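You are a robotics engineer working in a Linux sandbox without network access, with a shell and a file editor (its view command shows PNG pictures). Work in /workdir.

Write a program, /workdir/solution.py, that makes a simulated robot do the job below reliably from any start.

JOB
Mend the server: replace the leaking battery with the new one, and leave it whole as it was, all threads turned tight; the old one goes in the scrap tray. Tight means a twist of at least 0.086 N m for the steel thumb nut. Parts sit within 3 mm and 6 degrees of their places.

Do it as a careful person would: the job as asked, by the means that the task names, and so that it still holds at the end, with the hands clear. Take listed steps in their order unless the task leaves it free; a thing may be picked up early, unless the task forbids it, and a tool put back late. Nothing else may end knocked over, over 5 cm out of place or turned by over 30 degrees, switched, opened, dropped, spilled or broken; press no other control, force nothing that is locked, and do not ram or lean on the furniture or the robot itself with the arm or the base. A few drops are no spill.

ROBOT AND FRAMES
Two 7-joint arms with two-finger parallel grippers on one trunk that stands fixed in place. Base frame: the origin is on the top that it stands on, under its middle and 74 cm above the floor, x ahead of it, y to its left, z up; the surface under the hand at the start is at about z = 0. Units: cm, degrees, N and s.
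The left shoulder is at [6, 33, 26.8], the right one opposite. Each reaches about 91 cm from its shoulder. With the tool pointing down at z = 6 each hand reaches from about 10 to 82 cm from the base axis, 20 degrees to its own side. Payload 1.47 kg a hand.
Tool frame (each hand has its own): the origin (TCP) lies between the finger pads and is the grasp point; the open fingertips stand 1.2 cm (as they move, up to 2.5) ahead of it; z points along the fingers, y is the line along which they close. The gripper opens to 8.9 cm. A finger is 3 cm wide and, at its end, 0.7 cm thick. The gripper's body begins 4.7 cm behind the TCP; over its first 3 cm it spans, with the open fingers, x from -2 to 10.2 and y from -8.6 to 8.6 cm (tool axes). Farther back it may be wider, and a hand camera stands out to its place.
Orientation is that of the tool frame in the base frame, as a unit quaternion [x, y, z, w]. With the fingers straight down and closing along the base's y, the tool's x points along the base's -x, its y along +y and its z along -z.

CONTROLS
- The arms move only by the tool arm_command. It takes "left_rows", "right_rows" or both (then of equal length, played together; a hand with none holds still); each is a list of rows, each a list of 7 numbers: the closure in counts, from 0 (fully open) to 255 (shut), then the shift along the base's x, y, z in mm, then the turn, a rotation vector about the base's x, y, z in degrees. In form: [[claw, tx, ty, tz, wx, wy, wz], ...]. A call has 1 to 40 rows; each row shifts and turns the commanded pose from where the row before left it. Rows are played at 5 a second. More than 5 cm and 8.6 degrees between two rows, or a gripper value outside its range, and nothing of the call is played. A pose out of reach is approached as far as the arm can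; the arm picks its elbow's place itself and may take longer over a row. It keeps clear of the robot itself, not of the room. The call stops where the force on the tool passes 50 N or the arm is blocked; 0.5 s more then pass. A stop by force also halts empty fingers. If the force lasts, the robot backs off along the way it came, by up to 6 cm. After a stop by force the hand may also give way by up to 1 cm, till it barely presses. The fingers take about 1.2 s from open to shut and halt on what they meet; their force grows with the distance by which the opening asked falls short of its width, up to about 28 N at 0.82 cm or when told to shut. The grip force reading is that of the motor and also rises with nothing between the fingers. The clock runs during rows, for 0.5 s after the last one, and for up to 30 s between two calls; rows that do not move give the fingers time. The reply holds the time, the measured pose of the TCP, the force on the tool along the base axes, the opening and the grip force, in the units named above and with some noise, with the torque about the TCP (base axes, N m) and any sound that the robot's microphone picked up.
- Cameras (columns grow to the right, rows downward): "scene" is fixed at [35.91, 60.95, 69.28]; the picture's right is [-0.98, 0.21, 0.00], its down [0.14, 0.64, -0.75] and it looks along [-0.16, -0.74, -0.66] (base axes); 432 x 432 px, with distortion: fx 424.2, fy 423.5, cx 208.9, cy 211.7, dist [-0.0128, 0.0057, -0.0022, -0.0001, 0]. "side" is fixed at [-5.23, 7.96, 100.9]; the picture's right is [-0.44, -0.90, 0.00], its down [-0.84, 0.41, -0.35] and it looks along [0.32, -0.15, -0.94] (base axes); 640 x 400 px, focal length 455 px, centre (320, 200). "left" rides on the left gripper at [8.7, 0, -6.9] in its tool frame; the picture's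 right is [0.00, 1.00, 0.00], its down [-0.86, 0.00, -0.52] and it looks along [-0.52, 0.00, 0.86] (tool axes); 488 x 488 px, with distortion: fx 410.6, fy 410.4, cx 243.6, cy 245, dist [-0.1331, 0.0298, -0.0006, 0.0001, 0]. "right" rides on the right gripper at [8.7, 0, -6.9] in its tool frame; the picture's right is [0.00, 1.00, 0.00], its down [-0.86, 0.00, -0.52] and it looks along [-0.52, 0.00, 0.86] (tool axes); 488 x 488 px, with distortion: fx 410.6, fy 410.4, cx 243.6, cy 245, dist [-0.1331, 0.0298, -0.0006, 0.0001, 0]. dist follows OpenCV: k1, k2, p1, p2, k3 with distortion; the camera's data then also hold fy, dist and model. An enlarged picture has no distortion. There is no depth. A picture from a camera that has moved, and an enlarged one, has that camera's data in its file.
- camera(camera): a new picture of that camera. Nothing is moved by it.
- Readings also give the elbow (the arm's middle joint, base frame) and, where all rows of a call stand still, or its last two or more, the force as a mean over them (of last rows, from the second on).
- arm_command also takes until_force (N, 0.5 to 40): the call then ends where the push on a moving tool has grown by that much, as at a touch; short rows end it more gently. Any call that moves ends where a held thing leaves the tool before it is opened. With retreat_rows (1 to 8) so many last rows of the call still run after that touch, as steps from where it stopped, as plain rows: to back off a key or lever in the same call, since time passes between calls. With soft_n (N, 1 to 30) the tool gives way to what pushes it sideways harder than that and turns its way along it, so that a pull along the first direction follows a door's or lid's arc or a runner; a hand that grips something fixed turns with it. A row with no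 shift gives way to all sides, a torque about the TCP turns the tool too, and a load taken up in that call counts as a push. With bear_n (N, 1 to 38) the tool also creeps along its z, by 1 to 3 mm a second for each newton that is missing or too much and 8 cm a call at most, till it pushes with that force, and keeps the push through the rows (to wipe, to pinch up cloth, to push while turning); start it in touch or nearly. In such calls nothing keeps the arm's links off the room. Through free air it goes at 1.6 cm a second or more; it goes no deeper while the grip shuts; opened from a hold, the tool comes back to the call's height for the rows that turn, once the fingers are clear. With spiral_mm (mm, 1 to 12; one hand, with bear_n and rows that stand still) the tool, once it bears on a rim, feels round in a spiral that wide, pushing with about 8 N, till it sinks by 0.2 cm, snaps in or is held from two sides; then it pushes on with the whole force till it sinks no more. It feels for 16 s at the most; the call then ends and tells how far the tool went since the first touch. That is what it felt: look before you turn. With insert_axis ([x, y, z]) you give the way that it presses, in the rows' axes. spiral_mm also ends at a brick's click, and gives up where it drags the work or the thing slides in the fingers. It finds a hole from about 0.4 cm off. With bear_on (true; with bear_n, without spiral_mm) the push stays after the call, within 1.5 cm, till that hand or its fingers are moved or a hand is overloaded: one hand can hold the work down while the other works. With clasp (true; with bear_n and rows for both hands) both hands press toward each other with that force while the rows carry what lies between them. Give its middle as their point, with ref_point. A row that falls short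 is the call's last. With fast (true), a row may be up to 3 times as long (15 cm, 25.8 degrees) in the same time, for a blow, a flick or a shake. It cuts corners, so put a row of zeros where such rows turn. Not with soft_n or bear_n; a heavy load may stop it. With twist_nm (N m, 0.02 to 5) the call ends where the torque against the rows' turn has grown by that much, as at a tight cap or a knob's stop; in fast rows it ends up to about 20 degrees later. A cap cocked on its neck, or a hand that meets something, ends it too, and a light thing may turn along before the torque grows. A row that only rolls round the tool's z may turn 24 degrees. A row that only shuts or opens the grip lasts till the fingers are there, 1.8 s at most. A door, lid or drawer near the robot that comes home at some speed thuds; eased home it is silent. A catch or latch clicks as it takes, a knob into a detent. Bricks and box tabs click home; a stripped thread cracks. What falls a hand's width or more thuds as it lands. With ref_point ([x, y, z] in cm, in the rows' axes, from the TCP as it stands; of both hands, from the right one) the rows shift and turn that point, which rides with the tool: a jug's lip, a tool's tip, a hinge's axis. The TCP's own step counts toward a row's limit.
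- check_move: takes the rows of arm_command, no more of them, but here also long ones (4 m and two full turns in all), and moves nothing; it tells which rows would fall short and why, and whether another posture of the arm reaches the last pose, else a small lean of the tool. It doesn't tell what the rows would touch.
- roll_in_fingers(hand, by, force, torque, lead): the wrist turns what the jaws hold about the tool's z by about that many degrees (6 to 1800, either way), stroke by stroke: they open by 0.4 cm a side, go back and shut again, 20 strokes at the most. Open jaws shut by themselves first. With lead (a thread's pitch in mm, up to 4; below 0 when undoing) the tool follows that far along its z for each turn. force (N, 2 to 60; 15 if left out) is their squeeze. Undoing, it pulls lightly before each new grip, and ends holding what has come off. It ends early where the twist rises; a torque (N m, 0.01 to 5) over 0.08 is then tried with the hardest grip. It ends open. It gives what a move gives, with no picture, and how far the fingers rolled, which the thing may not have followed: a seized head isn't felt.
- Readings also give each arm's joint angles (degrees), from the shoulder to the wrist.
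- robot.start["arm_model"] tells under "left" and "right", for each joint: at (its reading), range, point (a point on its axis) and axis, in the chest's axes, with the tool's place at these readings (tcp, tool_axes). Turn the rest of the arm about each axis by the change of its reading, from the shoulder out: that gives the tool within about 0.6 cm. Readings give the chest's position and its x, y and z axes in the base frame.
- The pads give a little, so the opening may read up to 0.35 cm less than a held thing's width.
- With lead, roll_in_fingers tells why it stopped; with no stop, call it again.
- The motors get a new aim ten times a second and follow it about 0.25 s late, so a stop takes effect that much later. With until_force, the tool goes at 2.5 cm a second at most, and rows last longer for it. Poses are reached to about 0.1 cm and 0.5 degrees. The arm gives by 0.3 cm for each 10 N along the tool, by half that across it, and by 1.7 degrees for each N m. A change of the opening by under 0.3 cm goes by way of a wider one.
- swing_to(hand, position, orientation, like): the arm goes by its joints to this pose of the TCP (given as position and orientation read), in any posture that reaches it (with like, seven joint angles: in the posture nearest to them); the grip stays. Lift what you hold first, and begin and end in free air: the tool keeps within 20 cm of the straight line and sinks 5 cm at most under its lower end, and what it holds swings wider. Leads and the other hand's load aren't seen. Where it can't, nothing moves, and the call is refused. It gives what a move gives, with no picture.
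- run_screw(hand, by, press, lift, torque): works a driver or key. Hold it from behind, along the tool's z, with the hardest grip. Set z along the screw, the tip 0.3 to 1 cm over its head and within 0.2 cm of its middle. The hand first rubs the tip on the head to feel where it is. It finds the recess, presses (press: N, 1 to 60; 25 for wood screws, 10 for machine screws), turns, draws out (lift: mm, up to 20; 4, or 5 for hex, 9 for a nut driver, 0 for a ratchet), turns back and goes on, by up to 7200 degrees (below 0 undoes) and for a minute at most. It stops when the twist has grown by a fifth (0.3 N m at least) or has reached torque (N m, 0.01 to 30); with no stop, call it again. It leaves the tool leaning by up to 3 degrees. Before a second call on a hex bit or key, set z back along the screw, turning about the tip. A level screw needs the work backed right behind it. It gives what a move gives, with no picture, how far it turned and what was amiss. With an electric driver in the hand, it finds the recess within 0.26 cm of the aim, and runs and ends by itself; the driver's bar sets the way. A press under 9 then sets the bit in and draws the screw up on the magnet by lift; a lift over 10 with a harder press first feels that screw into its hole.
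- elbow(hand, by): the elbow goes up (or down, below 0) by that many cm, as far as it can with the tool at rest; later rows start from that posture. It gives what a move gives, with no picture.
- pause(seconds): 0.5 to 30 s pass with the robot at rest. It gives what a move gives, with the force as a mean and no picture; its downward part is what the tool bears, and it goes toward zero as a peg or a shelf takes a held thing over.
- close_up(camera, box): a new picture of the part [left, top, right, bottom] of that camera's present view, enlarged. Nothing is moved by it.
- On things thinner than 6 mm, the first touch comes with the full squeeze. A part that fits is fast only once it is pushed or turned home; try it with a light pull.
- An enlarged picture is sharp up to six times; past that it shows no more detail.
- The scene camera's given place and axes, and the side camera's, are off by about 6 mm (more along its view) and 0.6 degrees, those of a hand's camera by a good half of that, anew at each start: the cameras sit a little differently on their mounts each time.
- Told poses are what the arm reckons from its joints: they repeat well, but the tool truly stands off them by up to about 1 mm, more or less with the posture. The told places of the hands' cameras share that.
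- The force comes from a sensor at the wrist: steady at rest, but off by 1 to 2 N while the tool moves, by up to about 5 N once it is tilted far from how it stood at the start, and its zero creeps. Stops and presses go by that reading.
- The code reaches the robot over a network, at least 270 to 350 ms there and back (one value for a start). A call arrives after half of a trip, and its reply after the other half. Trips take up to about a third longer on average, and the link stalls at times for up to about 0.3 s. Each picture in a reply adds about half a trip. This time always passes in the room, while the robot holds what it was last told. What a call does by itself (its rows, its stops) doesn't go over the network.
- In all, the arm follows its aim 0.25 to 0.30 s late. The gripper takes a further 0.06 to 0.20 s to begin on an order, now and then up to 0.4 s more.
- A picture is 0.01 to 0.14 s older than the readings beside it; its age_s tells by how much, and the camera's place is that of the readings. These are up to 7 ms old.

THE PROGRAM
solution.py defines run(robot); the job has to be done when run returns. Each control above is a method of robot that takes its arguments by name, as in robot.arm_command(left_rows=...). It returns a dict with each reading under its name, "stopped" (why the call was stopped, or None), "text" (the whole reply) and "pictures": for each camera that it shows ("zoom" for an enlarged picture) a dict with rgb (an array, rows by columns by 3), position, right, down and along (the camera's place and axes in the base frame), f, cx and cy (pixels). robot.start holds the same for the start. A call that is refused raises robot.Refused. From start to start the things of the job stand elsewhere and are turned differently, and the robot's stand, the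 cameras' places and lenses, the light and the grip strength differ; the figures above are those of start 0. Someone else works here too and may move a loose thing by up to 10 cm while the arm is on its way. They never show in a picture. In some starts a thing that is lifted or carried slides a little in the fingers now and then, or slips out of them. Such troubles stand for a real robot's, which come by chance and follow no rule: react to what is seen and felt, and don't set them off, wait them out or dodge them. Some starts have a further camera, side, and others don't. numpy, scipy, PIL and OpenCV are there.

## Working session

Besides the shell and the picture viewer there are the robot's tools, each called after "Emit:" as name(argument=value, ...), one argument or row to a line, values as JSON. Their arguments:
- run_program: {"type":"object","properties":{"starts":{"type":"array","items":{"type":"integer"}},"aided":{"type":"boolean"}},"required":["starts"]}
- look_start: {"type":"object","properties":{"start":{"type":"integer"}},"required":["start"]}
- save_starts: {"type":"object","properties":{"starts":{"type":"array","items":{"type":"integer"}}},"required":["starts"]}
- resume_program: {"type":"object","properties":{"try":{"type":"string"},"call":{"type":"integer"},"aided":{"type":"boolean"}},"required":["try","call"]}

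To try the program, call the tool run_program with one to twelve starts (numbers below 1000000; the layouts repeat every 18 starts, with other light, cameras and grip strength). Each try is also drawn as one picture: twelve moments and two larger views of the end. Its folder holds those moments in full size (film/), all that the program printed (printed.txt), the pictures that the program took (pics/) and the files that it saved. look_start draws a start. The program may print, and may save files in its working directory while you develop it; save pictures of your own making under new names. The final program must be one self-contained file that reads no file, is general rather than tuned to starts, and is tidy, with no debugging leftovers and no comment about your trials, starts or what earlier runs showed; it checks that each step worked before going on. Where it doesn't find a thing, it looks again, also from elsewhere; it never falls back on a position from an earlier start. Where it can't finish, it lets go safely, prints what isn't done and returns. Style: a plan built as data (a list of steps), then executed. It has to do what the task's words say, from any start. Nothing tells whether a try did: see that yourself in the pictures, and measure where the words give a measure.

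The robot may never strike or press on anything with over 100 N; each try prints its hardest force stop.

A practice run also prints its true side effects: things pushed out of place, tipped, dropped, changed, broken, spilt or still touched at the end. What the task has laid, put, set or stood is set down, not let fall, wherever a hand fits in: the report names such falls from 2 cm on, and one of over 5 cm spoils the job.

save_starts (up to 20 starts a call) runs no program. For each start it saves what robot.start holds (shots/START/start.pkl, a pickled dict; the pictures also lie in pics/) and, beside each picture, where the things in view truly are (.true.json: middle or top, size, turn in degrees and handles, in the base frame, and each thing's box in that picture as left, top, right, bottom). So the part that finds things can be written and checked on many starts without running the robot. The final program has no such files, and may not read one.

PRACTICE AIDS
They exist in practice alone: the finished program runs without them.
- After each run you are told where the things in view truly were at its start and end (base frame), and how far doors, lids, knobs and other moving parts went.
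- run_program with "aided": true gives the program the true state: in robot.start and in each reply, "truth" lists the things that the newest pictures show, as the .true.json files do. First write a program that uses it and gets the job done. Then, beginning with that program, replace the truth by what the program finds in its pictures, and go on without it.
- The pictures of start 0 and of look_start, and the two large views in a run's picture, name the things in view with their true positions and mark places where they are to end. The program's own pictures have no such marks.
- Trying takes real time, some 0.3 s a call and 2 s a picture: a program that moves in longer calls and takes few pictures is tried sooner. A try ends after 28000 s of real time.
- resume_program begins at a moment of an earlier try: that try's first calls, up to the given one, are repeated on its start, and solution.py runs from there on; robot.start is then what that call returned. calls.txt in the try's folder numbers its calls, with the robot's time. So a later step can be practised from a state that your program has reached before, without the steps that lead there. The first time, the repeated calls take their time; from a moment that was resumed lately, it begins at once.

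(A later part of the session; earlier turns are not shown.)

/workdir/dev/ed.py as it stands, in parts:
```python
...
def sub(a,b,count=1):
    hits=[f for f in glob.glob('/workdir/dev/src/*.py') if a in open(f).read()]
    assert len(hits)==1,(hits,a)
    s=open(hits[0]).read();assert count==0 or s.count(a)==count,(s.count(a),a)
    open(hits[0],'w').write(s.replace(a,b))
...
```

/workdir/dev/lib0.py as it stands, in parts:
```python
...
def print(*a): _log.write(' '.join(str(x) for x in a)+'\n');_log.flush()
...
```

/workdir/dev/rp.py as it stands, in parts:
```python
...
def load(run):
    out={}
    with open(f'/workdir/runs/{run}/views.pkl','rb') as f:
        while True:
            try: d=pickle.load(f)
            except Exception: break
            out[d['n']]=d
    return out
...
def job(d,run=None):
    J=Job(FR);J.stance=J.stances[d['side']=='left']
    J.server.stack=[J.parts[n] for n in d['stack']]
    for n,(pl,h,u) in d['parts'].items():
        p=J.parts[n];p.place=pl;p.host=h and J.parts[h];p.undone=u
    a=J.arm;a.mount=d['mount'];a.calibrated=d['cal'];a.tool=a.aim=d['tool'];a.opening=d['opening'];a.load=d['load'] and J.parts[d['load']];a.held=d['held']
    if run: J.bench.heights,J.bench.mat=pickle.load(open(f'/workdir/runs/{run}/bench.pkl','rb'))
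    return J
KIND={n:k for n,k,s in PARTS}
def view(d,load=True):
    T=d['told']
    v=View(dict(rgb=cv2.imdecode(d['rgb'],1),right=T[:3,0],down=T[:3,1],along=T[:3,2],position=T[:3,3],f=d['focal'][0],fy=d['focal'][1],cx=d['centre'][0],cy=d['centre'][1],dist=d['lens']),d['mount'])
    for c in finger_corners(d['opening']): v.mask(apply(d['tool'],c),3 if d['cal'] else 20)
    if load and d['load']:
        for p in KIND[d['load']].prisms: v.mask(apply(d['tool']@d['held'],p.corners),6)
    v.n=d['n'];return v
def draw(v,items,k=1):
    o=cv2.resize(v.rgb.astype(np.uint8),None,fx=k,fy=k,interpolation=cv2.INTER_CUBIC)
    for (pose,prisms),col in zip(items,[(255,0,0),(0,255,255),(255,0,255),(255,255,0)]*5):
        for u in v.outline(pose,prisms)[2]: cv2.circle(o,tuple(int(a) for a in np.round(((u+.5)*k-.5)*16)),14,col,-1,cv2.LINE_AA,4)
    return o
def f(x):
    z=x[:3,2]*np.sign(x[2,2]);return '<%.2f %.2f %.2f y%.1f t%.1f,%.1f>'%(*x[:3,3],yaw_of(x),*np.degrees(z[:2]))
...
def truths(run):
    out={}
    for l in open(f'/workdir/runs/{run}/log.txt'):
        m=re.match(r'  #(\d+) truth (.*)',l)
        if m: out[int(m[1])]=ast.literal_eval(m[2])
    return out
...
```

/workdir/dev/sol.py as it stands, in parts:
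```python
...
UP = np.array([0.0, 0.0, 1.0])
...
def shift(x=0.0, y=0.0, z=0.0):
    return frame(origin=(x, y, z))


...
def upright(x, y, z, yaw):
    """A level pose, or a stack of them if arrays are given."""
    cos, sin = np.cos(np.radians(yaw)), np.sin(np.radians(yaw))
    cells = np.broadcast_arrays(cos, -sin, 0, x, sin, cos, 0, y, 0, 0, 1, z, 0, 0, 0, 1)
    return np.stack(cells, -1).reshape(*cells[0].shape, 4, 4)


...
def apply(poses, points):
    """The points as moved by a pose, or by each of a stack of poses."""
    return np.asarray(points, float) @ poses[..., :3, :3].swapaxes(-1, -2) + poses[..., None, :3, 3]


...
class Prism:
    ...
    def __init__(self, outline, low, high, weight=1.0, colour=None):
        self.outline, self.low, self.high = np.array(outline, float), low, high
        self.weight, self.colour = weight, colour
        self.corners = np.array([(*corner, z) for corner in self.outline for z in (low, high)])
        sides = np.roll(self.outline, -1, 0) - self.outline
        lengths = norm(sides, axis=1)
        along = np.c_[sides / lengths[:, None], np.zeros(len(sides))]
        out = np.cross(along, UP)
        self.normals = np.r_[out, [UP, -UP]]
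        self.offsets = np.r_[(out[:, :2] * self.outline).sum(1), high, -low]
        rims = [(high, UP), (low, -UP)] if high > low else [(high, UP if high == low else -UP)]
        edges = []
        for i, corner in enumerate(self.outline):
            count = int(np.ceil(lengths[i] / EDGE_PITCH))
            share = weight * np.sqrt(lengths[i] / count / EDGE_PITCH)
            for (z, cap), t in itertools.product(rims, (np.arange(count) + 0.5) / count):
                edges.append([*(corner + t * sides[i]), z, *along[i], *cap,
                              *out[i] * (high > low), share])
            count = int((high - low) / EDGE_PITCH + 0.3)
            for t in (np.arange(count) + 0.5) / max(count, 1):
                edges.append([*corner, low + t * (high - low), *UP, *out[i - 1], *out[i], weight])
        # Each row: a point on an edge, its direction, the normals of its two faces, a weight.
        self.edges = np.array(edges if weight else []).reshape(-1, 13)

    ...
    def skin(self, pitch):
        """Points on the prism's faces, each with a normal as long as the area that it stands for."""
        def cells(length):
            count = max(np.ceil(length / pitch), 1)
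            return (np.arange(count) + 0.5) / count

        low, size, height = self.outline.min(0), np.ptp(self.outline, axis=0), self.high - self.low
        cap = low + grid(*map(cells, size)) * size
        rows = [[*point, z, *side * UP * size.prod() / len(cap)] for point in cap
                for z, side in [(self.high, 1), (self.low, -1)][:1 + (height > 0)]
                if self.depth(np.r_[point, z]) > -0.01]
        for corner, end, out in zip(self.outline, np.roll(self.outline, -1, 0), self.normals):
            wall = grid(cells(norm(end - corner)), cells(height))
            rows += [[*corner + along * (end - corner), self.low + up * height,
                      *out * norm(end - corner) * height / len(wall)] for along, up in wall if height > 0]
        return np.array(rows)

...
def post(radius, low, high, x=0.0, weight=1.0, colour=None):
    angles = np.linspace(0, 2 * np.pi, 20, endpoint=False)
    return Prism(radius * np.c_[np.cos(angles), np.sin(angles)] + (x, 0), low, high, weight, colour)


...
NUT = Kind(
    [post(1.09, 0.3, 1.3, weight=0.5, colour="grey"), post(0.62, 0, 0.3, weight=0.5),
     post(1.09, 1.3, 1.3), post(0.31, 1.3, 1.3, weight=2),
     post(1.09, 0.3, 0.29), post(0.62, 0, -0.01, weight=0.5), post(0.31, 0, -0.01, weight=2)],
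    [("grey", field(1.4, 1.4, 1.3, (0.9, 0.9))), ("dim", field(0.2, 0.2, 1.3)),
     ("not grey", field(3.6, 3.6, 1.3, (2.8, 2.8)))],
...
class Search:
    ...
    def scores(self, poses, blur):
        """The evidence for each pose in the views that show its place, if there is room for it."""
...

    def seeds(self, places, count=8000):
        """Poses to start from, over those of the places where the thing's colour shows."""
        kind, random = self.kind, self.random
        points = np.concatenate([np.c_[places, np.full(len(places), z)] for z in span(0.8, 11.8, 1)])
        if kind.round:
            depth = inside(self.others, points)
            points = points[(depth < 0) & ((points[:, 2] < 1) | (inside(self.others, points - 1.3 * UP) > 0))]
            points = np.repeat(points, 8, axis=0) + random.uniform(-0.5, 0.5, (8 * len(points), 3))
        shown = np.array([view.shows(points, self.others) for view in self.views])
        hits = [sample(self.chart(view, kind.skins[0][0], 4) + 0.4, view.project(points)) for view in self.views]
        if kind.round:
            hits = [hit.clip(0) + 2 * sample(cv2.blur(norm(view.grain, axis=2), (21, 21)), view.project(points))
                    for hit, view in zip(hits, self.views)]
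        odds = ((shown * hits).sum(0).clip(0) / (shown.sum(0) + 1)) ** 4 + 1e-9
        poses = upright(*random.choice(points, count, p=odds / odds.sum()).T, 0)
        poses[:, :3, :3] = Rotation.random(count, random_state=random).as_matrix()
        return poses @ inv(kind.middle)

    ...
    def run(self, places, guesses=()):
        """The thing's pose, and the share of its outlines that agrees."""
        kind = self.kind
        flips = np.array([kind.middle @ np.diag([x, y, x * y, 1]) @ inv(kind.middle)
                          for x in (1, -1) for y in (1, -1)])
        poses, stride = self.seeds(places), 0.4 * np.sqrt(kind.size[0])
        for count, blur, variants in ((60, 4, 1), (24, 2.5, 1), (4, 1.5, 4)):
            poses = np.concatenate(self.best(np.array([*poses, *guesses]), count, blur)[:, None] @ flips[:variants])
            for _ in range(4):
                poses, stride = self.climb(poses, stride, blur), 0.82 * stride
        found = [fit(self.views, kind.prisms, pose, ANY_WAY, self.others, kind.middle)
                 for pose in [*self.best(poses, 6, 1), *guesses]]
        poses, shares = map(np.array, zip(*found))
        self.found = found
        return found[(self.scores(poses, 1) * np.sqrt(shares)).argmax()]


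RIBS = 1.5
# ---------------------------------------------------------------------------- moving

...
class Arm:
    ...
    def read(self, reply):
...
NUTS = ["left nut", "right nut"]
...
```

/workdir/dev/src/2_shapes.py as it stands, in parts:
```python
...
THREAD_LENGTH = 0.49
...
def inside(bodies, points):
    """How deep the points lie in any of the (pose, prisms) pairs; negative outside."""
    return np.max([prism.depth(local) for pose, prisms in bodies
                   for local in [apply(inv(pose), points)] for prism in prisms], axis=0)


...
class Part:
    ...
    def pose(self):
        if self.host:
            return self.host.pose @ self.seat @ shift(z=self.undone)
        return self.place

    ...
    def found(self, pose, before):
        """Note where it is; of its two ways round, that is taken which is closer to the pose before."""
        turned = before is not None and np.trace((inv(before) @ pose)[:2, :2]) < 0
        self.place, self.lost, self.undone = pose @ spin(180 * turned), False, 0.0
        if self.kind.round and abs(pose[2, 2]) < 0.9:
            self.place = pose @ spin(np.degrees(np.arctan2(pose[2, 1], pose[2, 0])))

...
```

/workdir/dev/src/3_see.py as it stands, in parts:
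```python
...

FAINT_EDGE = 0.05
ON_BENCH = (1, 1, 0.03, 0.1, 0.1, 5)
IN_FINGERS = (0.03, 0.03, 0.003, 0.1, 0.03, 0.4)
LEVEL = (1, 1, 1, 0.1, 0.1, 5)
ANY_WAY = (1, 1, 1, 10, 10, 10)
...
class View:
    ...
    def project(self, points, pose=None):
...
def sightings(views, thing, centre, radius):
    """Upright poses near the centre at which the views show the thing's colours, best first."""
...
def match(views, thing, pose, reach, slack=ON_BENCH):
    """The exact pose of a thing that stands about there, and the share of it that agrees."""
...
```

```bash
cd /workdir/dev; cat shim.py drop2.py mk.sh ed.py t14.py sh.sh
```

```text
# ======== dev shim
import time as _time, traceback as _tb, pickle as _pk, functools as _ft
np.set_printoptions(precision=2,suppress=True,linewidth=200)
_log=open('log.txt','w');_S={'n':0,'t':0,'pic':0}
def L(*a): _log.write(' '.join(str(x) for x in a)+'\n');_log.flush()
def _f(x):
    if isinstance(x,Part): return x.name
    if isinstance(x,Grip): return 'G%.1f%s'%(x.width,'E'*x.exact)
    if isinstance(x,Choice): return ' '.join(map(_f,x))
    if isinstance(x,Stance): return x.arm.side+('F' if x.flipped else 'N')
    if isinstance(x,np.ndarray) and x.shape==(4,4):
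        z=x[:3,2]*np.sign(x[2,2]);return '<%.2f %.2f %.2f y%.1f t%.1f,%.1f>'%(*x[:3,3],yaw_of(x),*np.degrees(z[:2])) if x[2,2]>.99 else '<%.2f %.2f %.2f y%.1f T%.1f>'%(*x[:3,3],yaw_of(x),np.degrees(np.arccos(max(x[2,2],-1))))
    if isinstance(x,np.ndarray) and x.size>8: return 'arr%s'%(x.shape,)
    if isinstance(x,(float,np.floating)): return '%.2f'%x
    if isinstance(x,(list,tuple)): 
        if len(x) and isinstance(x[0],View): return 'v'+','.join(str(getattr(v,'n','?')) for v in x[:7])
        if len(x) and isinstance(x[0],Prism): return 'P%d'%len(x)
        return '('+' '.join(_f(y) for y in x[:4])+')'
    return str(x)
def _wrap(owner,name,pre=False,nargs=9):
    fn=owner[name] if isinstance(owner,dict) else getattr(owner,name)
    k=0 if isinstance(owner,dict) else 1
    def w(*a,**kw):
        if pre: L(' >',name,*map(_f,a[k:k+nargs]))
        t=_time.process_time();r=fn(*a,**kw);t=_time.process_time()-t
        if not pre or r is not None: L(' =',name,*map(_f,a[k:k+nargs]),'->',_f(r),'(%.1fs)'%t if t>1 else '')
        return r
    if isinstance(owner,dict): owner[name]=w
    else: setattr(owner,name,w)
class _Proxy:
    def __init__(s,r): s.r=r;s.start=r.start;s.Refused=r.Refused
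    def __getattr__(s,name):
        def call(**kw):
            _S['n']+=1
            try: r=getattr(s.r,name)(**kw)
            except Exception as e: L('  #%d'%_S['n'],name,'REFUSED',e,str(kw)[:300]);raise
            h=kw.get('hand') or kw.get('camera') or ('left' if 'left_rows' in kw else 'right')
            if name=='check_move':
                if 'fall short' in r['text']: L('  #%d'%_S['n'],'CHECK',r['text'][:400])
            elif 'time_s' in r:
                T=frame(Rotation.from_quat(r[h+'_orientation']).as_matrix(),r[h+'_position'])
                ex=[l for l in r['text'].split('\n') if l and not l.startswith(('left_','right_','chest','time_s','left joints','right joints','stopped','truth'))]
                L('  #%d'%_S['n'],'t%.0f'%r['time_s'],name[:5],h[0],len(kw.get(h+'_rows',[])),{k:v for k,v in kw.items() if k in('until_force','twist_nm','bear_n','spiral_mm','soft_n')} or '',_f(T),'w',r[h+'_gripper_width'],'F',r[h+'_contact_force'],'Tz',r[h+'_torque'][2],'q',[round(a) for a in r[h+'_joint angles']],'el',[round(a) for a in r[h+'_elbow']],('STOP '+r['stopped'][8:110]) if r['stopped'] else '',ex or '')
            if name in('camera','close_up') and r.get('truth'):
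                t=r['truth'];t=t['things'] if isinstance(t,dict) else t
                L('  #%d'%_S['n'],'truth',[(o['name'].split()[-2][:4]+o['name'].split()[-1][:4],o['centre'],o['yaw'],o['tilt']) for o in t if 'centre' in o and o['name'] not in ('server leaflet','coffee mug')])
            return r
        return call
_vi=View.__init__
def _vinit(s,*a,**k): _vi(s,*a,**k);s.n=_S['n']
View.__init__=_vinit
_ap=Arm.picture
def _picture(s):
    v=_ap(s);job=_S['job']
    st={p.name:(p.place,p.host and p.host.name,p.undone) for p in job.parts.values()}
    _pk.dump(dict(rgb=cv2.imencode('.png',v.rgb.astype(np.uint8))[1],told=v.told,mount=v.mount,focal=v.focal,centre=v.centre,lens=v.lens,tool=s.tool,opening=s.opening,side=s.side,cal=s.calibrated,load=s.load and s.load.name,held=s.held,parts=st,stack=[p.name for p in job.server.stack],n=_S['n']),_S['views']);_S['views'].flush()
    return v
Arm.picture=_picture
for _n in ('sightings','colour_share'): _wrap(globals(),_n,nargs=3)
_wrap(globals(),'fit',nargs=3)
for _n in 'adopt find views_round inspect calibrate grasp poise set_down insert recover give_up'.split():
    if hasattr(Job,_n): _wrap(Job,_n,True)
for _n in 'lower sits turns_tight take_hold lifts'.split():
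    if hasattr(Job,_n): _wrap(Job,_n)
_wrap(Job,'choose',nargs=1);_wrap(Search,'run',nargs=0);_wrap(Part,'found',nargs=1)
_mh=Job.measure_hold
def _mhold(s,*a):
    b=s.arm.held;r=_mh(s,*a);L(' = HOLD',s.arm.load.name,_f(b),'change',gap(b,s.arm.held),r);return r
Job.measure_hold=_mhold
def _sinit(s,*a): Exception.__init__(s,*a);L('!! SETBACK',*a);_S.setdefault('sb',[]).append('#%d %s'%(_S['n'],a[0]))
Setback.__init__=_sinit
_at=Job.attempt
def _attempt(s,step):
    _S['job']=s;L('== STEP',step.words,'call',_S['n'])
    r=_at(s,step)
    _pk.dump((s.bench.heights,s.bench.mat),open('bench.pkl','wb'))
    if step.action is Job.survey: _pk.dump((s.bench.heights,s.bench.mat),open('bench0.pkl','wb'));L('limit',s.bench.right_limit)
    L('mounts',[untwist(a.mount) for a in s.arms]) if step.action is Job.withdraw else 0
    if _STOP and _STOP in step.words: raise SystemExit
    return r
Job.attempt=_attempt
_run=run
def run(robot):
    _S['views']=open('views.pkl','wb');t=_time.time()
    try: _run(_Proxy(robot))
    except SystemExit: pass
    except Exception: L(_tb.format_exc());print(_tb.format_exc()[-600:])
    print('setbacks:',_S.get('sb',[])[:12],'cpu %.0f wall %.0f'%(_time.process_time(),_time.time()-t))

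# ======== dev: inject slips
_rng=np.random.default_rng();_done=set();_tv=Job.travel
_ODDS={k:0.0 for k,_,_ in PARTS}
def _travel(s,pose):
    arm=s.arm;part=arm.load
    if part and (part.name,_S['step']) not in _done:
        _done.add((part.name,_S['step']))
        if _rng.random()<_ODDS[part.name]:
            path=s.way_to(pose);s.require(path)
            ks=[i for i,p in enumerate(path) if norm(p[:2,3]-s.server.pose[:2,3])<13 or _rng.random()<0.2] or [0];k=int(_rng.choice(ks))
            if k>30: arm.play(path[:k-20]);path=path[k-20:];k=20
            path=(path+[path[-1]]*3)[:k+3];rows=arm.rows(path);arm.set_fingers(arm.opening+1.5)
            for r in rows[arm.side+'_rows'][k:]: r[0]=arm.closure
            arm.read(s.robot.arm_command(**rows));arm.aim=arm.tool;part.place=arm.tool@arm.held;arm.load=None;part.lost,part.examined=True,False
            raise Setback(f"the {part.name} slipped (injected)")
    return _tv(s,pose)
Job.travel=_travel
_at2=Job.attempt
def _att(s,step): _S['step']=step.words;return _at2(s,step)
Job.attempt=_att
_vr=Job.views_round;_vf=Job.view_from
def _viewsround(s,thing,h,way=1):
    _S['zoom']=thing if thing.kind is NUT and way<0 else None
    try: return _vr(s,thing,h,way)
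    finally: _S['zoom']=None
def _viewfrom(s,pose):
    v=_vf(s,pose)
    if _S.get('zoom') and _ZOOM:
        u,w=v.project(_S['zoom'].middle).clip(80,407).astype(int).tolist()
        p=s.robot.close_up(camera=s.arm.side,box=[u-80,w-80,u+80,w+80])['pictures']['zoom'];p['rgb']=cv2.imencode('.png',np.array(p['rgb'],np.uint8))[1]
        _pk.dump((v.n,p),open('zooms.pkl','ab'))
    return v
Job.views_round=_viewsround;Job.view_from=_viewfrom;_ZOOM=True
#!/bin/bash
cd /workdir/dev
cat src/*.py > sol.py
if [ "$1" = final ]; then cp sol.py ../solution.py; else (cat sol.py shim.py; echo "_STOP='$1'") > ../solution.py; fi
python -m pyflakes sol.py 2>/dev/null; python -c "import sol" && wc -l sol.py
import glob
def sub(a,b,count=1):
    hits=[f for f in glob.glob('/workdir/dev/src/*.py') if a in open(f).read()]
    assert len(hits)==1,(hits,a)
    s=open(hits[0]).read();assert count==0 or s.count(a)==count,(s.count(a),a)
    open(hits[0],'w').write(s.replace(a,b))
def between(a,b,new):
    hits=[f for f in glob.glob('/workdir/dev/src/*.py') if a in open(f).read()]
    assert len(hits)==1,(hits,a)
    s=open(hits[0]).read();assert s.count(a)==1,a;i=s.index(a);j=s.index(b,i+1) if b else len(s)
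    open(hits[0],'w').write(s[:i]+new+s[j:])
from rp import *
A=pickle.load(open('drops.pkl','rb'))
def zview(z,d,k):
    im=cv2.imdecode(z['rgb'],1);n=int(488/k);s=n/488
    v=View(dict(z,rgb=cv2.resize(im,(n,n),interpolation=cv2.INTER_AREA),f=z['f']*s,cx=(z['cx']+.5)*s-.5,cy=(z['cy']+.5)*s-.5),d['mount']);return v
def setup(i):
    c=A[i];d=c['far'][0];J=job(d,c['run']);part=J.parts[c['name']];J.arm.load=None
    return c,J,part,[p.body for p in J.standing(part)],J.bench.places[ndimage.minimum_filter(J.bench.heights,5)<3]
def one(i):
    c,J,part,others,places=setup(i);t=time.time();out=[];pose=part.pose;T=c['truth']
    K=[float(a[2:]) for a in sys.argv if a[:2]=='-z']
    far=[view(x,False) for x in c['far']];close=[zview(z,d,K[0]) for z,d in zip(c['zoom'],c['close'])] if K and c['zoom'] else [view(x,False) for x in c['close']]
    for vs,r in ((far,max(17,norm(part.middle[:2]-T[1][:2])+2)),(close,3))[:1+(len(close)>1 and '-2' in sys.argv)]:
        cen=(pose@part.kind.middle)[:2,3]
        if r==3 and norm(cen-T[1][:2])>2: cen=np.array(T[1][:2])
        S=Search(vs,part.kind,others);pose,sh=S.run(places[norm(places-cen,axis=1)<r],[pose] if r<5 else [J.server.pose@part.seat@shift(z=THREAD_LENGTH*part.kind.round)])
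        e=norm((pose@shift(z=MID[c['name']]))[:3,3]-T[1]);tl=np.degrees(np.arccos(pose[2,2].clip(-1,1)))
        good=e<.3 and abs(tl-T[3])<10 if r==3 else e<1.2
        out.append('err %.2f tilt %.0f/%d share %.2f score %.2f %s'%(e,tl,T[3],sh,S.scores(pose[None],1)[0],'' if good else 'BAD'))
    return '%d %s %s %.0fs'%(i,c['name'][-5:],' | '.join(out),time.time()-t),pose
if __name__=='__main__':
    import multiprocessing as mp
    cv2.setNumThreads(0)
    ids=[int(a) for a in sys.argv[1:] if a[0]!='-'] or [i for i in range(len(A)) if ('nut' in A[i]['name'])==('-n' in sys.argv)]
    R=pickle.load(open('loc.pkl','rb'))
    with mp.Pool(2) as p:
        for i,(s,pose) in zip(ids,p.imap(one,ids)):
            R[i]=pose
            if 'BAD' in s or '-q' not in sys.argv: print(s,flush=True)
    pickle.dump(R,open('loc.pkl','wb'))
#!/bin/bash
./lg.sh "$@" | sed 's/ q \[[^]]*\] el \[[^]]*\] */ /; s/STOP in row/STOP/; s/(\(left\|right\) hand)//' | cut -c1-${C:-130}
```

```bash
cd /workdir/dev; cat rp.py; cp -r src old/src_024; python - <<'E'
from ed import *
sub('''        self.found = found
        return found[(self.scores(poses, 1) * np.sqrt(shares)).argmax()]


RIBS = 1.5
''','''        self.found = found
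        return found[(self.scores(poses, 1) * np.sqrt(shares) * self.resting(poses)).argmax()]


''')
sub('''    def seeds(self, places''','''    def resting(self, poses):
        """One for poses at which the thing just touches something, less where it floats or sinks in."""
        points = apply(poses, np.concatenate([prism.edges[:, :3] for prism in self.kind.prisms]))
        depth = np.maximum(-points[..., 2], inside(self.others, points).clip(None, 0.2)).max(1)
        return 1 / (1 + (depth / 0.3).clip(-2, 2) ** 2)

    def seeds(self, places''')
sub("FAINT_EDGE = 0.05\n","FAINT_EDGE = 0.05\nRIBS = 1.5\n")
sub("IN_FINGERS = (0.03, 0.03, 0.003, 0.1, 0.03, 0.4)\n","")
E
sed -i 's/minimum_filter(J.bench.heights,5)/minimum_filter(J.bench.heights,3)/' t14.py
python - <<'E'
s=open('/workdir/dev/t14.py').read()
s=s.replace("else [J.server.pose@part.seat@shift(z=THREAD_LENGTH*part.kind.round)])","else [J.server.pose@part.seat@shift(z=THREAD_LENGTH*part.kind.round)]+[match(vs,part,g,1.2)[0] for g in sightings(vs,part,cen,r)[:2]])")
open('/workdir/dev/t14.py','w').write(s)
E
./mk.sh ""; export OMP_NUM_THREADS=1 OPENBLAS_NUM_THREADS=1; time python t14.py -n -2
```

```text
import pickle,sys,time
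from util import *
import sol
from sol import *
np.set_printoptions(precision=2,suppress=True,linewidth=200)
def load(run):
    out={}
    with open(f'/workdir/runs/{run}/views.pkl','rb') as f:
        while True:
            try: d=pickle.load(f)
            except Exception: break
            out[d['n']]=d
    return out
class FR:
    start=start(0)
    class Refused(Exception): pass
def job(d,run=None):
    J=Job(FR);J.stance=J.stances[d['side']=='left']
    J.server.stack=[J.parts[n] for n in d['stack']]
    for n,(pl,h,u) in d['parts'].items():
        p=J.parts[n];p.place=pl;p.host=h and J.parts[h];p.undone=u
    a=J.arm;a.mount=d['mount'];a.calibrated=d['cal'];a.tool=a.aim=d['tool'];a.opening=d['opening'];a.load=d['load'] and J.parts[d['load']];a.held=d['held']
    if run: J.bench.heights,J.bench.mat=pickle.load(open(f'/workdir/runs/{run}/bench.pkl','rb'))
    return J
KIND={n:k for n,k,s in PARTS}
def view(d,load=True):
    T=d['told']
    v=View(dict(rgb=cv2.imdecode(d['rgb'],1),right=T[:3,0],down=T[:3,1],along=T[:3,2],position=T[:3,3],f=d['focal'][0],fy=d['focal'][1],cx=d['centre'][0],cy=d['centre'][1],dist=d['lens']),d['mount'])
    for c in finger_corners(d['opening']): v.mask(apply(d['tool'],c),3 if d['cal'] else 20)
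    if load and d['load']:
        for p in KIND[d['load']].prisms: v.mask(apply(d['tool']@d['held'],p.corners),6)
    v.n=d['n'];return v
def draw(v,items,k=1):
    o=cv2.resize(v.rgb.astype(np.uint8),None,fx=k,fy=k,interpolation=cv2.INTER_CUBIC)
    for (pose,prisms),col in zip(items,[(255,0,0),(0,255,255),(255,0,255),(255,255,0)]*5):
        for u in v.outline(pose,prisms)[2]: cv2.circle(o,tuple(int(a) for a in np.round(((u+.5)*k-.5)*16)),14,col,-1,cv2.LINE_AA,4)
    return o
def f(x):
    z=x[:3,2]*np.sign(x[2,2]);return '<%.2f %.2f %.2f y%.1f t%.1f,%.1f>'%(*x[:3,3],yaw_of(x),*np.degrees(z[:2]))
def chart(J):
    h=J.relief();o=cv2.applyColorMap((h*8).clip(0,255).astype(np.uint8),cv2.COLORMAP_JET)[...,::-1].copy();o[h==0]=(230,200,150);o[(h==0)&J.bench.mat]=(150,200,150)
    return cv2.resize(o[::-1,::-1],None,fx=2,fy=2,interpolation=cv2.INTER_NEAREST)
import re,ast
SHORT={'server':'servbase','scrap tray':'scratray','new battery':'newbatt','leaking battery':'leakbatt','battery clamp':'battclam','main board':'mainboar','drive board':'drivboar','cover':'servcove','left nut':'thumnut','right nut':'thumnut'}
MID={'server':4.35,'scrap tray':1.5,'new battery':.96,'leaking battery':.98,'battery clamp':1.4,'main board':1.1,'drive board':.8,'cover':4.73,'left nut':.66,'right nut':.66}
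def truths(run):
    out={}
    for l in open(f'/workdir/runs/{run}/log.txt'):
        m=re.match(r'  #(\d+) truth (.*)',l)
        if m: out[int(m[1])]=ast.literal_eval(m[2])
    return out
def tr(T,name,pose):
    c=[t for t in T if t[0]==SHORT[name]]
    return min(c,key=lambda t:norm(t[1]-pose[:3,3])) if c else None
1882 sol.py
1 t nut err 0.24 tilt 89/90 share 0.55 score 0.46  5s
12 t nut err 17.03 tilt 122/0 share 0.34 score 0.27 BAD | err 0.31 tilt 101/0 share 0.30 score 0.29 BAD 11s
13 t nut err 0.16 tilt 81/90 share 0.49 score 0.42  | err 0.08 tilt 90/90 share 0.72 score 0.47  9s
19 t nut err 0.14 tilt 2/0 share 0.66 score 0.52  | err 0.15 tilt 2/0 share 0.69 score 0.50  11s
21 t nut err 0.05 tilt 1/0 share 0.77 score 0.70  | err 0.04 tilt 0/0 share 0.81 score 0.68  10s
23 t nut err 0.09 tilt 4/0 share 0.79 score 0.63  | err 0.11 tilt 3/0 share 0.81 score 0.61  9s
24 t nut err 0.10 tilt 2/0 share 0.76 score 0.70  | err 0.09 tilt 1/0 share 0.79 score 0.67  11s
26 t nut err 0.05 tilt 180/180 share 0.81 score 0.56  | err 0.06 tilt 179/180 share 0.78 score 0.54  11s
27 t nut err 0.13 tilt 90/90 share 0.71 score 0.46  | err 0.10 tilt 90/90 share 0.68 score 0.49  10s
28 t nut err 0.07 tilt 0/0 share 0.78 score 0.68  | err 0.05 tilt 1/0 share 0.78 score 0.69  11s
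31 t nut err 0.13 tilt 3/0 share 0.70 score 0.46  | err 0.10 tilt 2/0 share 0.71 score 0.49  11s
34 t nut err 0.10 tilt 1/0 share 0.74 score 0.51  | err 0.08 tilt 0/0 share 0.66 score 0.50  11s
35 t nut err 0.10 tilt 2/0 share 0.71 score 0.47  | err 0.08 tilt 1/0 share 0.68 score 0.50  11s
36 t nut err 0.06 tilt 1/0 share 0.86 score 0.63  | err 0.09 tilt 2/0 share 0.87 score 0.65  10s
39 t nut err 0.26 tilt 4/180 share 0.70 score 0.58  | err 0.06 tilt 177/180 share 0.67 score 0.52  11s
40 t nut err 0.08 tilt 4/0 share 0.63 score 0.53  | err 0.07 tilt 0/0 share 0.55 score 0.48  11s
41 t nut err 0.11 tilt 2/0 share 0.77 score 0.56  | err 0.10 tilt 0/0 share 0.74 score 0.56  11s
42 t nut err 0.13 tilt 3/0 share 0.83 score 0.66  | err 0.12 tilt 1/0 share 0.84 score 0.62  10s
44 t nut err 0.07 tilt 3/0 share 0.68 score 0.49  | err 0.06 tilt 1/0 share 0.66 score 0.49  11s
45 t nut err 0.11 tilt 2/0 share 0.78 score 0.69  | err 0.10 tilt 0/0 share 0.75 score 0.61  11s
50 t nut err 0.27 tilt 87/90 share 0.54 score 0.58  | err 0.11 tilt 90/90 share 0.52 score 0.48  12s
51 t nut err 0.14 tilt 5/0 share 0.70 score 0.69  | err 0.13 tilt 2/0 share 0.72 score 0.69  12s
52 t nut err 12.86 tilt 96/90 share 0.47 score 0.45 BAD 6s
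69 t nut err 0.07 tilt 25/27 share 0.68 score 0.50  | err 0.10 tilt 26/27 share 0.66 score 0.46  10s
70 t nut err 0.12 tilt 1/0 share 0.72 score 0.48  | err 0.10 tilt 2/0 share 0.70 score 0.49  12s
71 t nut err 0.16 tilt 179/180 share 0.77 score 0.56  | err 0.08 tilt 179/180 share 0.78 score 0.51  11s
72 t nut err 0.33 tilt 106/90 share 0.51 score 0.53  | err 0.13 tilt 91/90 share 0.71 score 0.54  11s
73 t nut err 0.22 tilt 1/0 share 0.84 score 0.67  | err 0.17 tilt 0/0 share 0.80 score 0.62  11s
75 t nut err 0.11 tilt 2/0 share 0.70 score 0.53  | err 0.10 tilt 2/0 share 0.63 score 0.53  11s
76 t nut err 0.23 tilt 25/152 share 0.65 score 0.62  | err 0.23 tilt 29/152 share 0.64 score 0.74 BAD 10s
real	2m39.112s
user	5m4.420s
sys	0m6.239s
```

```bash
cd /workdir/dev; cat > t19.py <<'E'
from rp import *
A=pickle.load(open('drops.pkl','rb'));R=pickle.load(open('loc.pkl','rb'))
rows=[]
for a in sys.argv[1:]:
    i=int(a.rstrip('f'));c=A[i];row=[]
    r=int(25*KIND[c['name']].size[0]**.8)
    for x in (c['far'] if a[-1]=='f' else c['close'])[:4]:
        v=view(x,False);u=v.project(np.array(c['truth'][1])).clip(r,487-r).astype(int)
        o=draw(v,[(R[i],KIND[c['name']].prisms)],3)[3*(u[1]-r):3*(u[1]+r),3*(u[0]-r):3*(u[0]+r)];row.append(cv2.resize(o,(240,240),interpolation=cv2.INTER_AREA))
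    row+=[np.zeros((240,240,3),np.uint8)]*(4-len(row));rows.append(np.hstack(row));print(i,c['run'],c['name'],c['truth'])
cv2.imwrite('../view/a.png',np.vstack(rows)[...,::-1])
E
python t19.py 12 76 52f
```

```text
12 021_start36 left nut ('thumnut', [20.3, 0.3, 8.5], 84.0, 0)
76 023_start7 right nut ('thumnut', [24.4, 9.4, 1.1], 34.0, 152)
52 023_start20 right nut ('thumnut', [17.4, 5.3, 1.0], 133.0, 90)
```

View /workdir/view/a.png

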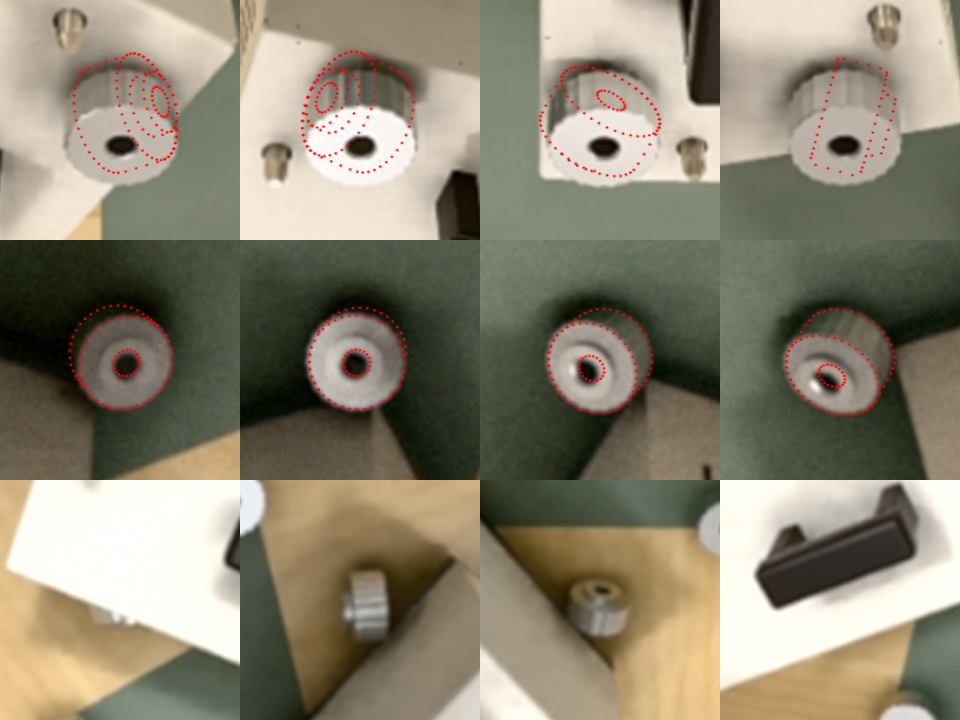

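```bash
cd /workdir/dev; python - <<'E'
from ed import *
sub('''        poses = upright(*random.choice(points, count, p=odds / odds.sum()).T, 0)
        poses[:, :3, :3] = Rotation.random(count, random_state=random).as_matrix()
''','''        poses = upright(*random.choice(points, count, p=odds / odds.sum()).T, random.uniform(0, 360, count))
        poses[::2, :3, :3] = Rotation.random(count // 2, random_state=random).as_matrix()
        poses[:, :3, :3] = poses[:, :3, :3] @ random.choice(kind.rests, count)[:, :3, :3]
''')
E
./mk.sh ""; export OMP_NUM_THREADS=1 OPENBLAS_NUM_THREADS=1; time python t14.py -n -2 -q; time python t14.py -2 -q
```

```text
1883 sol.py
12 t nut err 17.02 tilt 122/0 share 0.39 score 0.32 BAD | err 0.05 tilt 1/0 share 0.67 score 0.48  10s
31 t nut err 12.09 tilt 43/0 share 0.25 score 0.36 BAD | err 0.13 tilt 93/0 share 0.26 score 0.23 BAD 9s
52 t nut err 12.85 tilt 96/90 share 0.46 score 0.45 BAD 4s
75 t nut err 10.79 tilt 42/0 share 0.36 score 0.35 BAD | err 0.10 tilt 2/0 share 0.63 score 0.53  9s
76 t nut err 0.21 tilt 24/152 share 0.65 score 0.61  | err 0.23 tilt 29/152 share 0.64 score 0.75 BAD 8s
real	2m14.727s
user	4m15.588s
sys	0m4.861s

real	2m41.998s
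user	5m13.776s
sys	0m1.902s
```

```bash
cd /workdir/dev; python t19.py 12f 31f 75f 70f; python - <<'E'
import pickle
A=pickle.load(open('drops.pkl','rb'))
print([(i,c['truth'][1][2],c['truth'][3]) for i,c in enumerate(A) if 'nut' in c['name']])
E
```

```text
12 021_start36 left nut ('thumnut', [20.3, 0.3, 8.5], 84.0, 0)
31 021_start43 left nut ('thumnut', [32.6, 17.7, 8.5], 77.0, 0)
75 023_start7 left nut ('thumnut', [33.1, 18.8, 8.5], 89.0, 0)
70 023_start35 left nut ('thumnut', [22.2, 28.9, 9.0], 49.0, 0)
[(1, 1.0, 90), (12, 8.5, 0), (13, 1.0, 90), (19, 8.5, 0), (21, 0.7, 0), (23, 0.7, 0), (24, 0.7, 0), (26, 0.7, 180), (27, 8.9, 90), (28, 0.7, 0), (31, 8.5, 0), (34, 9.0, 0), (35, 9.0, 0), (36, 0.7, 0), (39, 0.7, 180), (40, 9.0, 0), (41, 8.5, 0), (42, 0.7, 0), (44, 9.0, 0), (45, 0.7, 0), (50, 1.0, 90), (51, 0.7, 0), (52, 1.0, 90), (69, 8.7, 27), (70, 9.0, 0), (71, 0.7, 180), (72, 1.0, 90), (73, 0.7, 0), (75, 8.5, 0), (76, 1.1, 152)]
```

View /workdir/view/a.png

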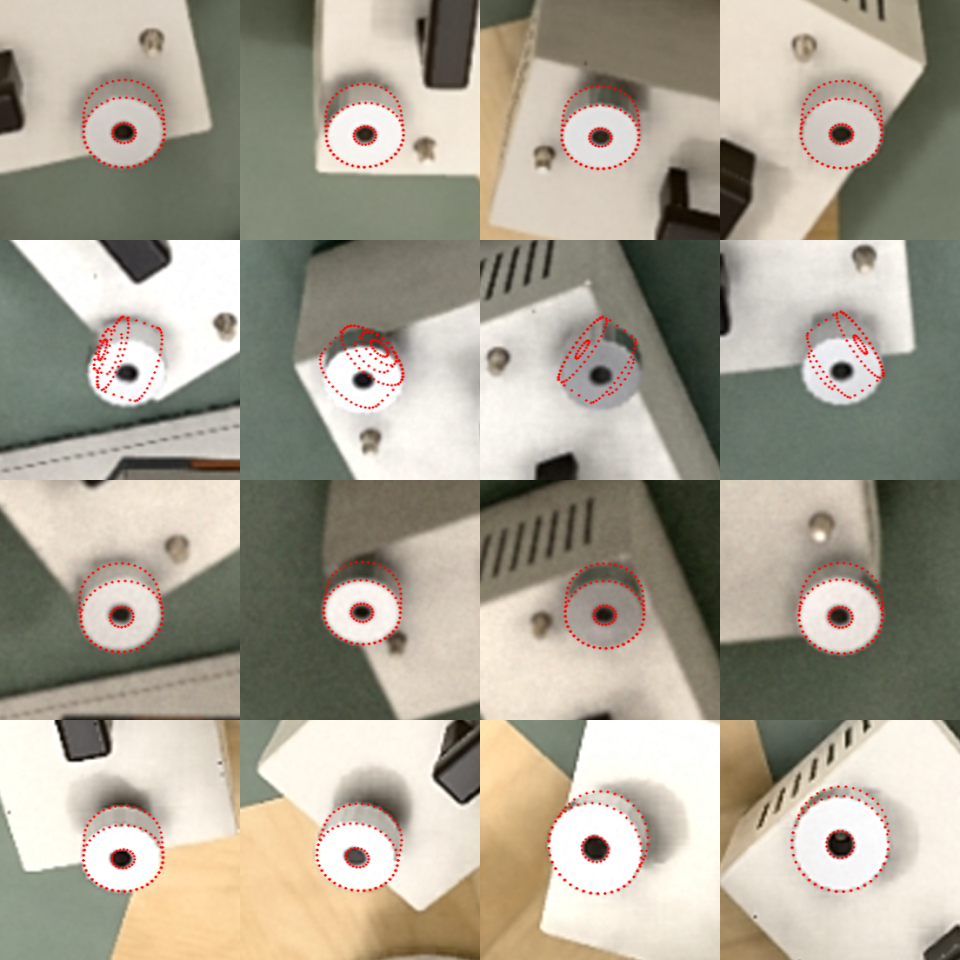

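```bash
cd /workdir/dev; python - <<'E'
from ed import *
sub('''        rims = [(high, UP), (low, -UP)] if high > low else [(high, UP if high == low else -UP)]
''','''        self.caps = [(high, UP), (low, -UP)] if high > low else [(high, UP if high == low else -UP)]
''')
sub("itertools.product(rims, ","itertools.product(self.caps, ")
sub('''        rows = [[*point, z, *side * UP * size.prod() / len(cap)] for point in cap
                for z, side in [(self.high, 1), (self.low, -1)][:1 + (height > 0)]
                if self.depth(np.r_[point, z]) > -0.01]
''','''        rows = [[*point, z, *out * size.prod() / len(cap)] for point in cap
                for z, out in self.caps if self.depth(np.r_[point, z]) > -0.02]
''')
sub('''     post(1.09, 1.3, 1.3), post(0.31, 1.3, 1.3, weight=2),
     post(1.09, 0.3, 0.29), post(0.62, 0, -0.01, weight=0.5), post(0.31, 0, -0.01, weight=2)],''','''     post(1.09, 1.3, 1.3), post(0.31, 1.3, 1.3, weight=2, colour="dim"),
     post(1.09, 0.3, 0.29), post(0.62, 0, -0.01, weight=0.5),
     post(0.31, 0, -0.01, weight=2, colour="dim")],''')
E
./mk.sh ""; python -c "
from sol import *
for c,s in NUT.skins: print(c,len(s),norm(s[:,3:],axis=1).sum())"; export OMP_NUM_THREADS=1 OPENBLAS_NUM_THREADS=1; time python t14.py -n -2
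```

```text
1883 sol.py
grey 121 12.736795736978555
dim 4 0.3844
dim 4 0.3844
1 t nut err 0.18 tilt 90/90 share 0.53 score 0.39  5s
12 t nut err 0.03 tilt 0/0 share 0.67 score 0.57  | err 0.05 tilt 0/0 share 0.67 score 0.57  10s
13 t nut err 10.93 tilt 1/90 share 0.63 score 0.58 BAD | err 10.92 tilt 2/90 share 0.64 score 0.53 BAD 9s
19 t nut err 0.14 tilt 2/0 share 0.66 score 0.62  | err 0.16 tilt 2/0 share 0.69 score 0.61  10s
21 t nut err 0.05 tilt 1/0 share 0.77 score 0.78  | err 0.04 tilt 0/0 share 0.81 score 0.75  9s
23 t nut err 0.09 tilt 5/0 share 0.79 score 0.67  | err 0.11 tilt 3/0 share 0.81 score 0.69  9s
24 t nut err 0.10 tilt 2/0 share 0.76 score 0.78  | err 0.09 tilt 1/0 share 0.79 score 0.77  9s
26 t nut err 0.04 tilt 180/180 share 0.81 score 0.68  | err 0.06 tilt 179/180 share 0.77 score 0.65  11s
27 t nut err 19.57 tilt 34/90 share 0.49 score 0.50 BAD | err 0.10 tilt 90/90 share 0.68 score 0.42  10s
28 t nut err 0.06 tilt 1/0 share 0.79 score 0.78  | err 0.05 tilt 1/0 share 0.80 score 0.78  10s
31 t nut err 0.13 tilt 3/0 share 0.70 score 0.57  | err 0.11 tilt 2/0 share 0.70 score 0.60  10s
34 t nut err 0.10 tilt 1/0 share 0.74 score 0.62  | err 0.08 tilt 0/0 share 0.63 score 0.58  10s
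35 t nut err 10.95 tilt 1/0 share 0.68 score 0.60 BAD | err 10.95 tilt 1/0 share 0.70 score 0.59 BAD 10s
36 t nut err 0.06 tilt 1/0 share 0.86 score 0.72  | err 0.09 tilt 2/0 share 0.87 score 0.73  10s
39 t nut err 0.12 tilt 177/180 share 0.61 score 0.58  | err 0.07 tilt 177/180 share 0.68 score 0.64  9s
40 t nut err 0.08 tilt 4/0 share 0.63 score 0.62  | err 0.08 tilt 0/0 share 0.55 score 0.56  9s
41 t nut err 0.11 tilt 2/0 share 0.77 score 0.65  | err 0.10 tilt 0/0 share 0.73 score 0.64  10s
42 t nut err 0.13 tilt 3/0 share 0.83 score 0.74  | err 0.12 tilt 1/0 share 0.84 score 0.70  9s
44 t nut err 0.07 tilt 3/0 share 0.68 score 0.59  | err 0.07 tilt 1/0 share 0.66 score 0.57  10s
45 t nut err 0.11 tilt 2/0 share 0.78 score 0.78  | err 0.10 tilt 0/0 share 0.76 score 0.69  10s
50 t nut err 0.27 tilt 87/90 share 0.54 score 0.49  | err 0.10 tilt 95/90 share 0.62 score 0.38  10s
51 t nut err 0.14 tilt 4/0 share 0.70 score 0.75  | err 0.13 tilt 2/0 share 0.72 score 0.77  10s
52 t nut err 9.20 tilt 7/90 share 0.13 score 0.02 BAD 5s
69 t nut err 0.06 tilt 25/27 share 0.67 score 0.60  | err 0.10 tilt 26/27 share 0.67 score 0.54  9s
70 t nut err 0.12 tilt 1/0 share 0.73 score 0.58  | err 0.10 tilt 2/0 share 0.73 score 0.60  11s
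71 t nut err 0.16 tilt 179/180 share 0.77 score 0.67  | err 0.08 tilt 179/180 share 0.78 score 0.62  10s
72 t nut err 0.34 tilt 106/90 share 0.50 score 0.47  | err 0.13 tilt 91/90 share 0.71 score 0.46  11s
73 t nut err 0.22 tilt 1/0 share 0.84 score 0.75  | err 0.17 tilt 0/0 share 0.80 score 0.70  10s
75 t nut err 0.11 tilt 2/0 share 0.70 score 0.64  | err 0.10 tilt 2/0 share 0.63 score 0.63  10s
76 t nut err 0.22 tilt 25/152 share 0.66 score 0.64  | err 0.23 tilt 29/152 share 0.64 score 0.79 BAD 9s
real	2m26.365s
user	4m38.641s
sys	0m5.311s
```

```bash
cd /workdir/dev; export OMP_NUM_THREADS=1 OPENBLAS_NUM_THREADS=1; python t14.py 13 27 35 52; python - <<'E'
from rp import *
A=pickle.load(open('drops.pkl','rb'));R=pickle.load(open('loc.pkl','rb'))
for i in (13,27,35,52):
    c=A[i];d=c['far'][0];J=job(d,c['run']);print(i,c['run'],c['name'],c['truth'],f(R[i]),[(n,f(J.parts[n].pose),bool(J.parts[n].host)) for n in ['server']+NUTS]); print([t for t in truths(c['run'])[d['n']] if t[0]=='thumnut'])
E
```

```text
13 t nut err 10.93 tilt 1/90 share 0.63 score 0.58 BAD 5s
27 t nut err 19.57 tilt 34/90 share 0.49 score 0.50 BAD 6s
35 t nut err 10.95 tilt 1/0 share 0.68 score 0.60 BAD 5s
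52 t nut err 9.20 tilt 7/90 share 0.13 score 0.02 BAD 5s
13 021_start36 right nut ('thumnut', [18.3, -7.4, 1.0], 94.0, 90) <20.22 0.35 7.82 y-139.8 t-0.4,-1.1> [('server', '<16.43 -2.31 0.02 y-121.4 t-0.0,0.0>', False), ('left nut', '<20.30 0.30 0.00 y84.0 t0.0,0.0>', False), ('right nut', '<20.14 -8.97 0.00 y31.7 t0.0,0.0>', False)]
[('thumnut', [20.2, 0.3, 8.5], 84.0, 0), ('thumnut', [18.3, -7.4, 1.0], 94.0, 90)]
27 021_start40 right nut ('thumnut', [28.3, -27.5, 8.9], 151.0, 90) <11.00 -33.04 0.23 y-45.1 t31.7,5.1> [('server', '<26.22 -25.93 -0.01 y-72.9 t-0.0,-0.0>', False), ('left nut', '<36.80 -17.70 0.00 y24.0 t0.0,0.0>', False), ('right nut', '<28.37 -19.87 0.00 y68.4 t0.0,0.0>', False)]
[('thumnut', [36.8, -17.7, 0.7], 24.0, 180), ('thumnut', [28.3, -27.5, 8.9], 151.0, 90)]
35 021_start45 right nut ('thumnut', [32.8, 17.0, 9.0], 170.0, 0) <30.53 27.70 8.30 y94.3 t1.1,0.9> [('server', '<31.66 22.42 -0.03 y-77.8 t-0.1,-0.0>', False), ('left nut', '<30.50 27.90 0.00 y154.0 t0.0,0.0>', False), ('right nut', '<34.35 21.95 0.00 y104.7 t0.0,0.0>', False)]
[('thumnut', [30.6, 27.8, 9.0], 153.0, 0), ('thumnut', [32.8, 17.0, 9.0], 170.0, 0)]
52 023_start20 right nut ('thumnut', [17.4, 5.3, 1.0], 133.0, 90) <13.30 7.59 8.28 y-141.5 t6.0,4.0> [('server', '<17.52 11.14 0.01 y-141.8 t0.0,-0.1>', False), ('left nut', '<20.66 1.01 0.00 y-111.8 t0.0,0.0>', False), ('right nut', '<23.04 7.69 12.05 y58.7 t0.3,0.2>', False)]
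[('thumnut', [20.7, 0.9, 0.7], -51.0, 0), ('thumnut', [17.4, 5.3, 1.0], 133.0, 90)]
```

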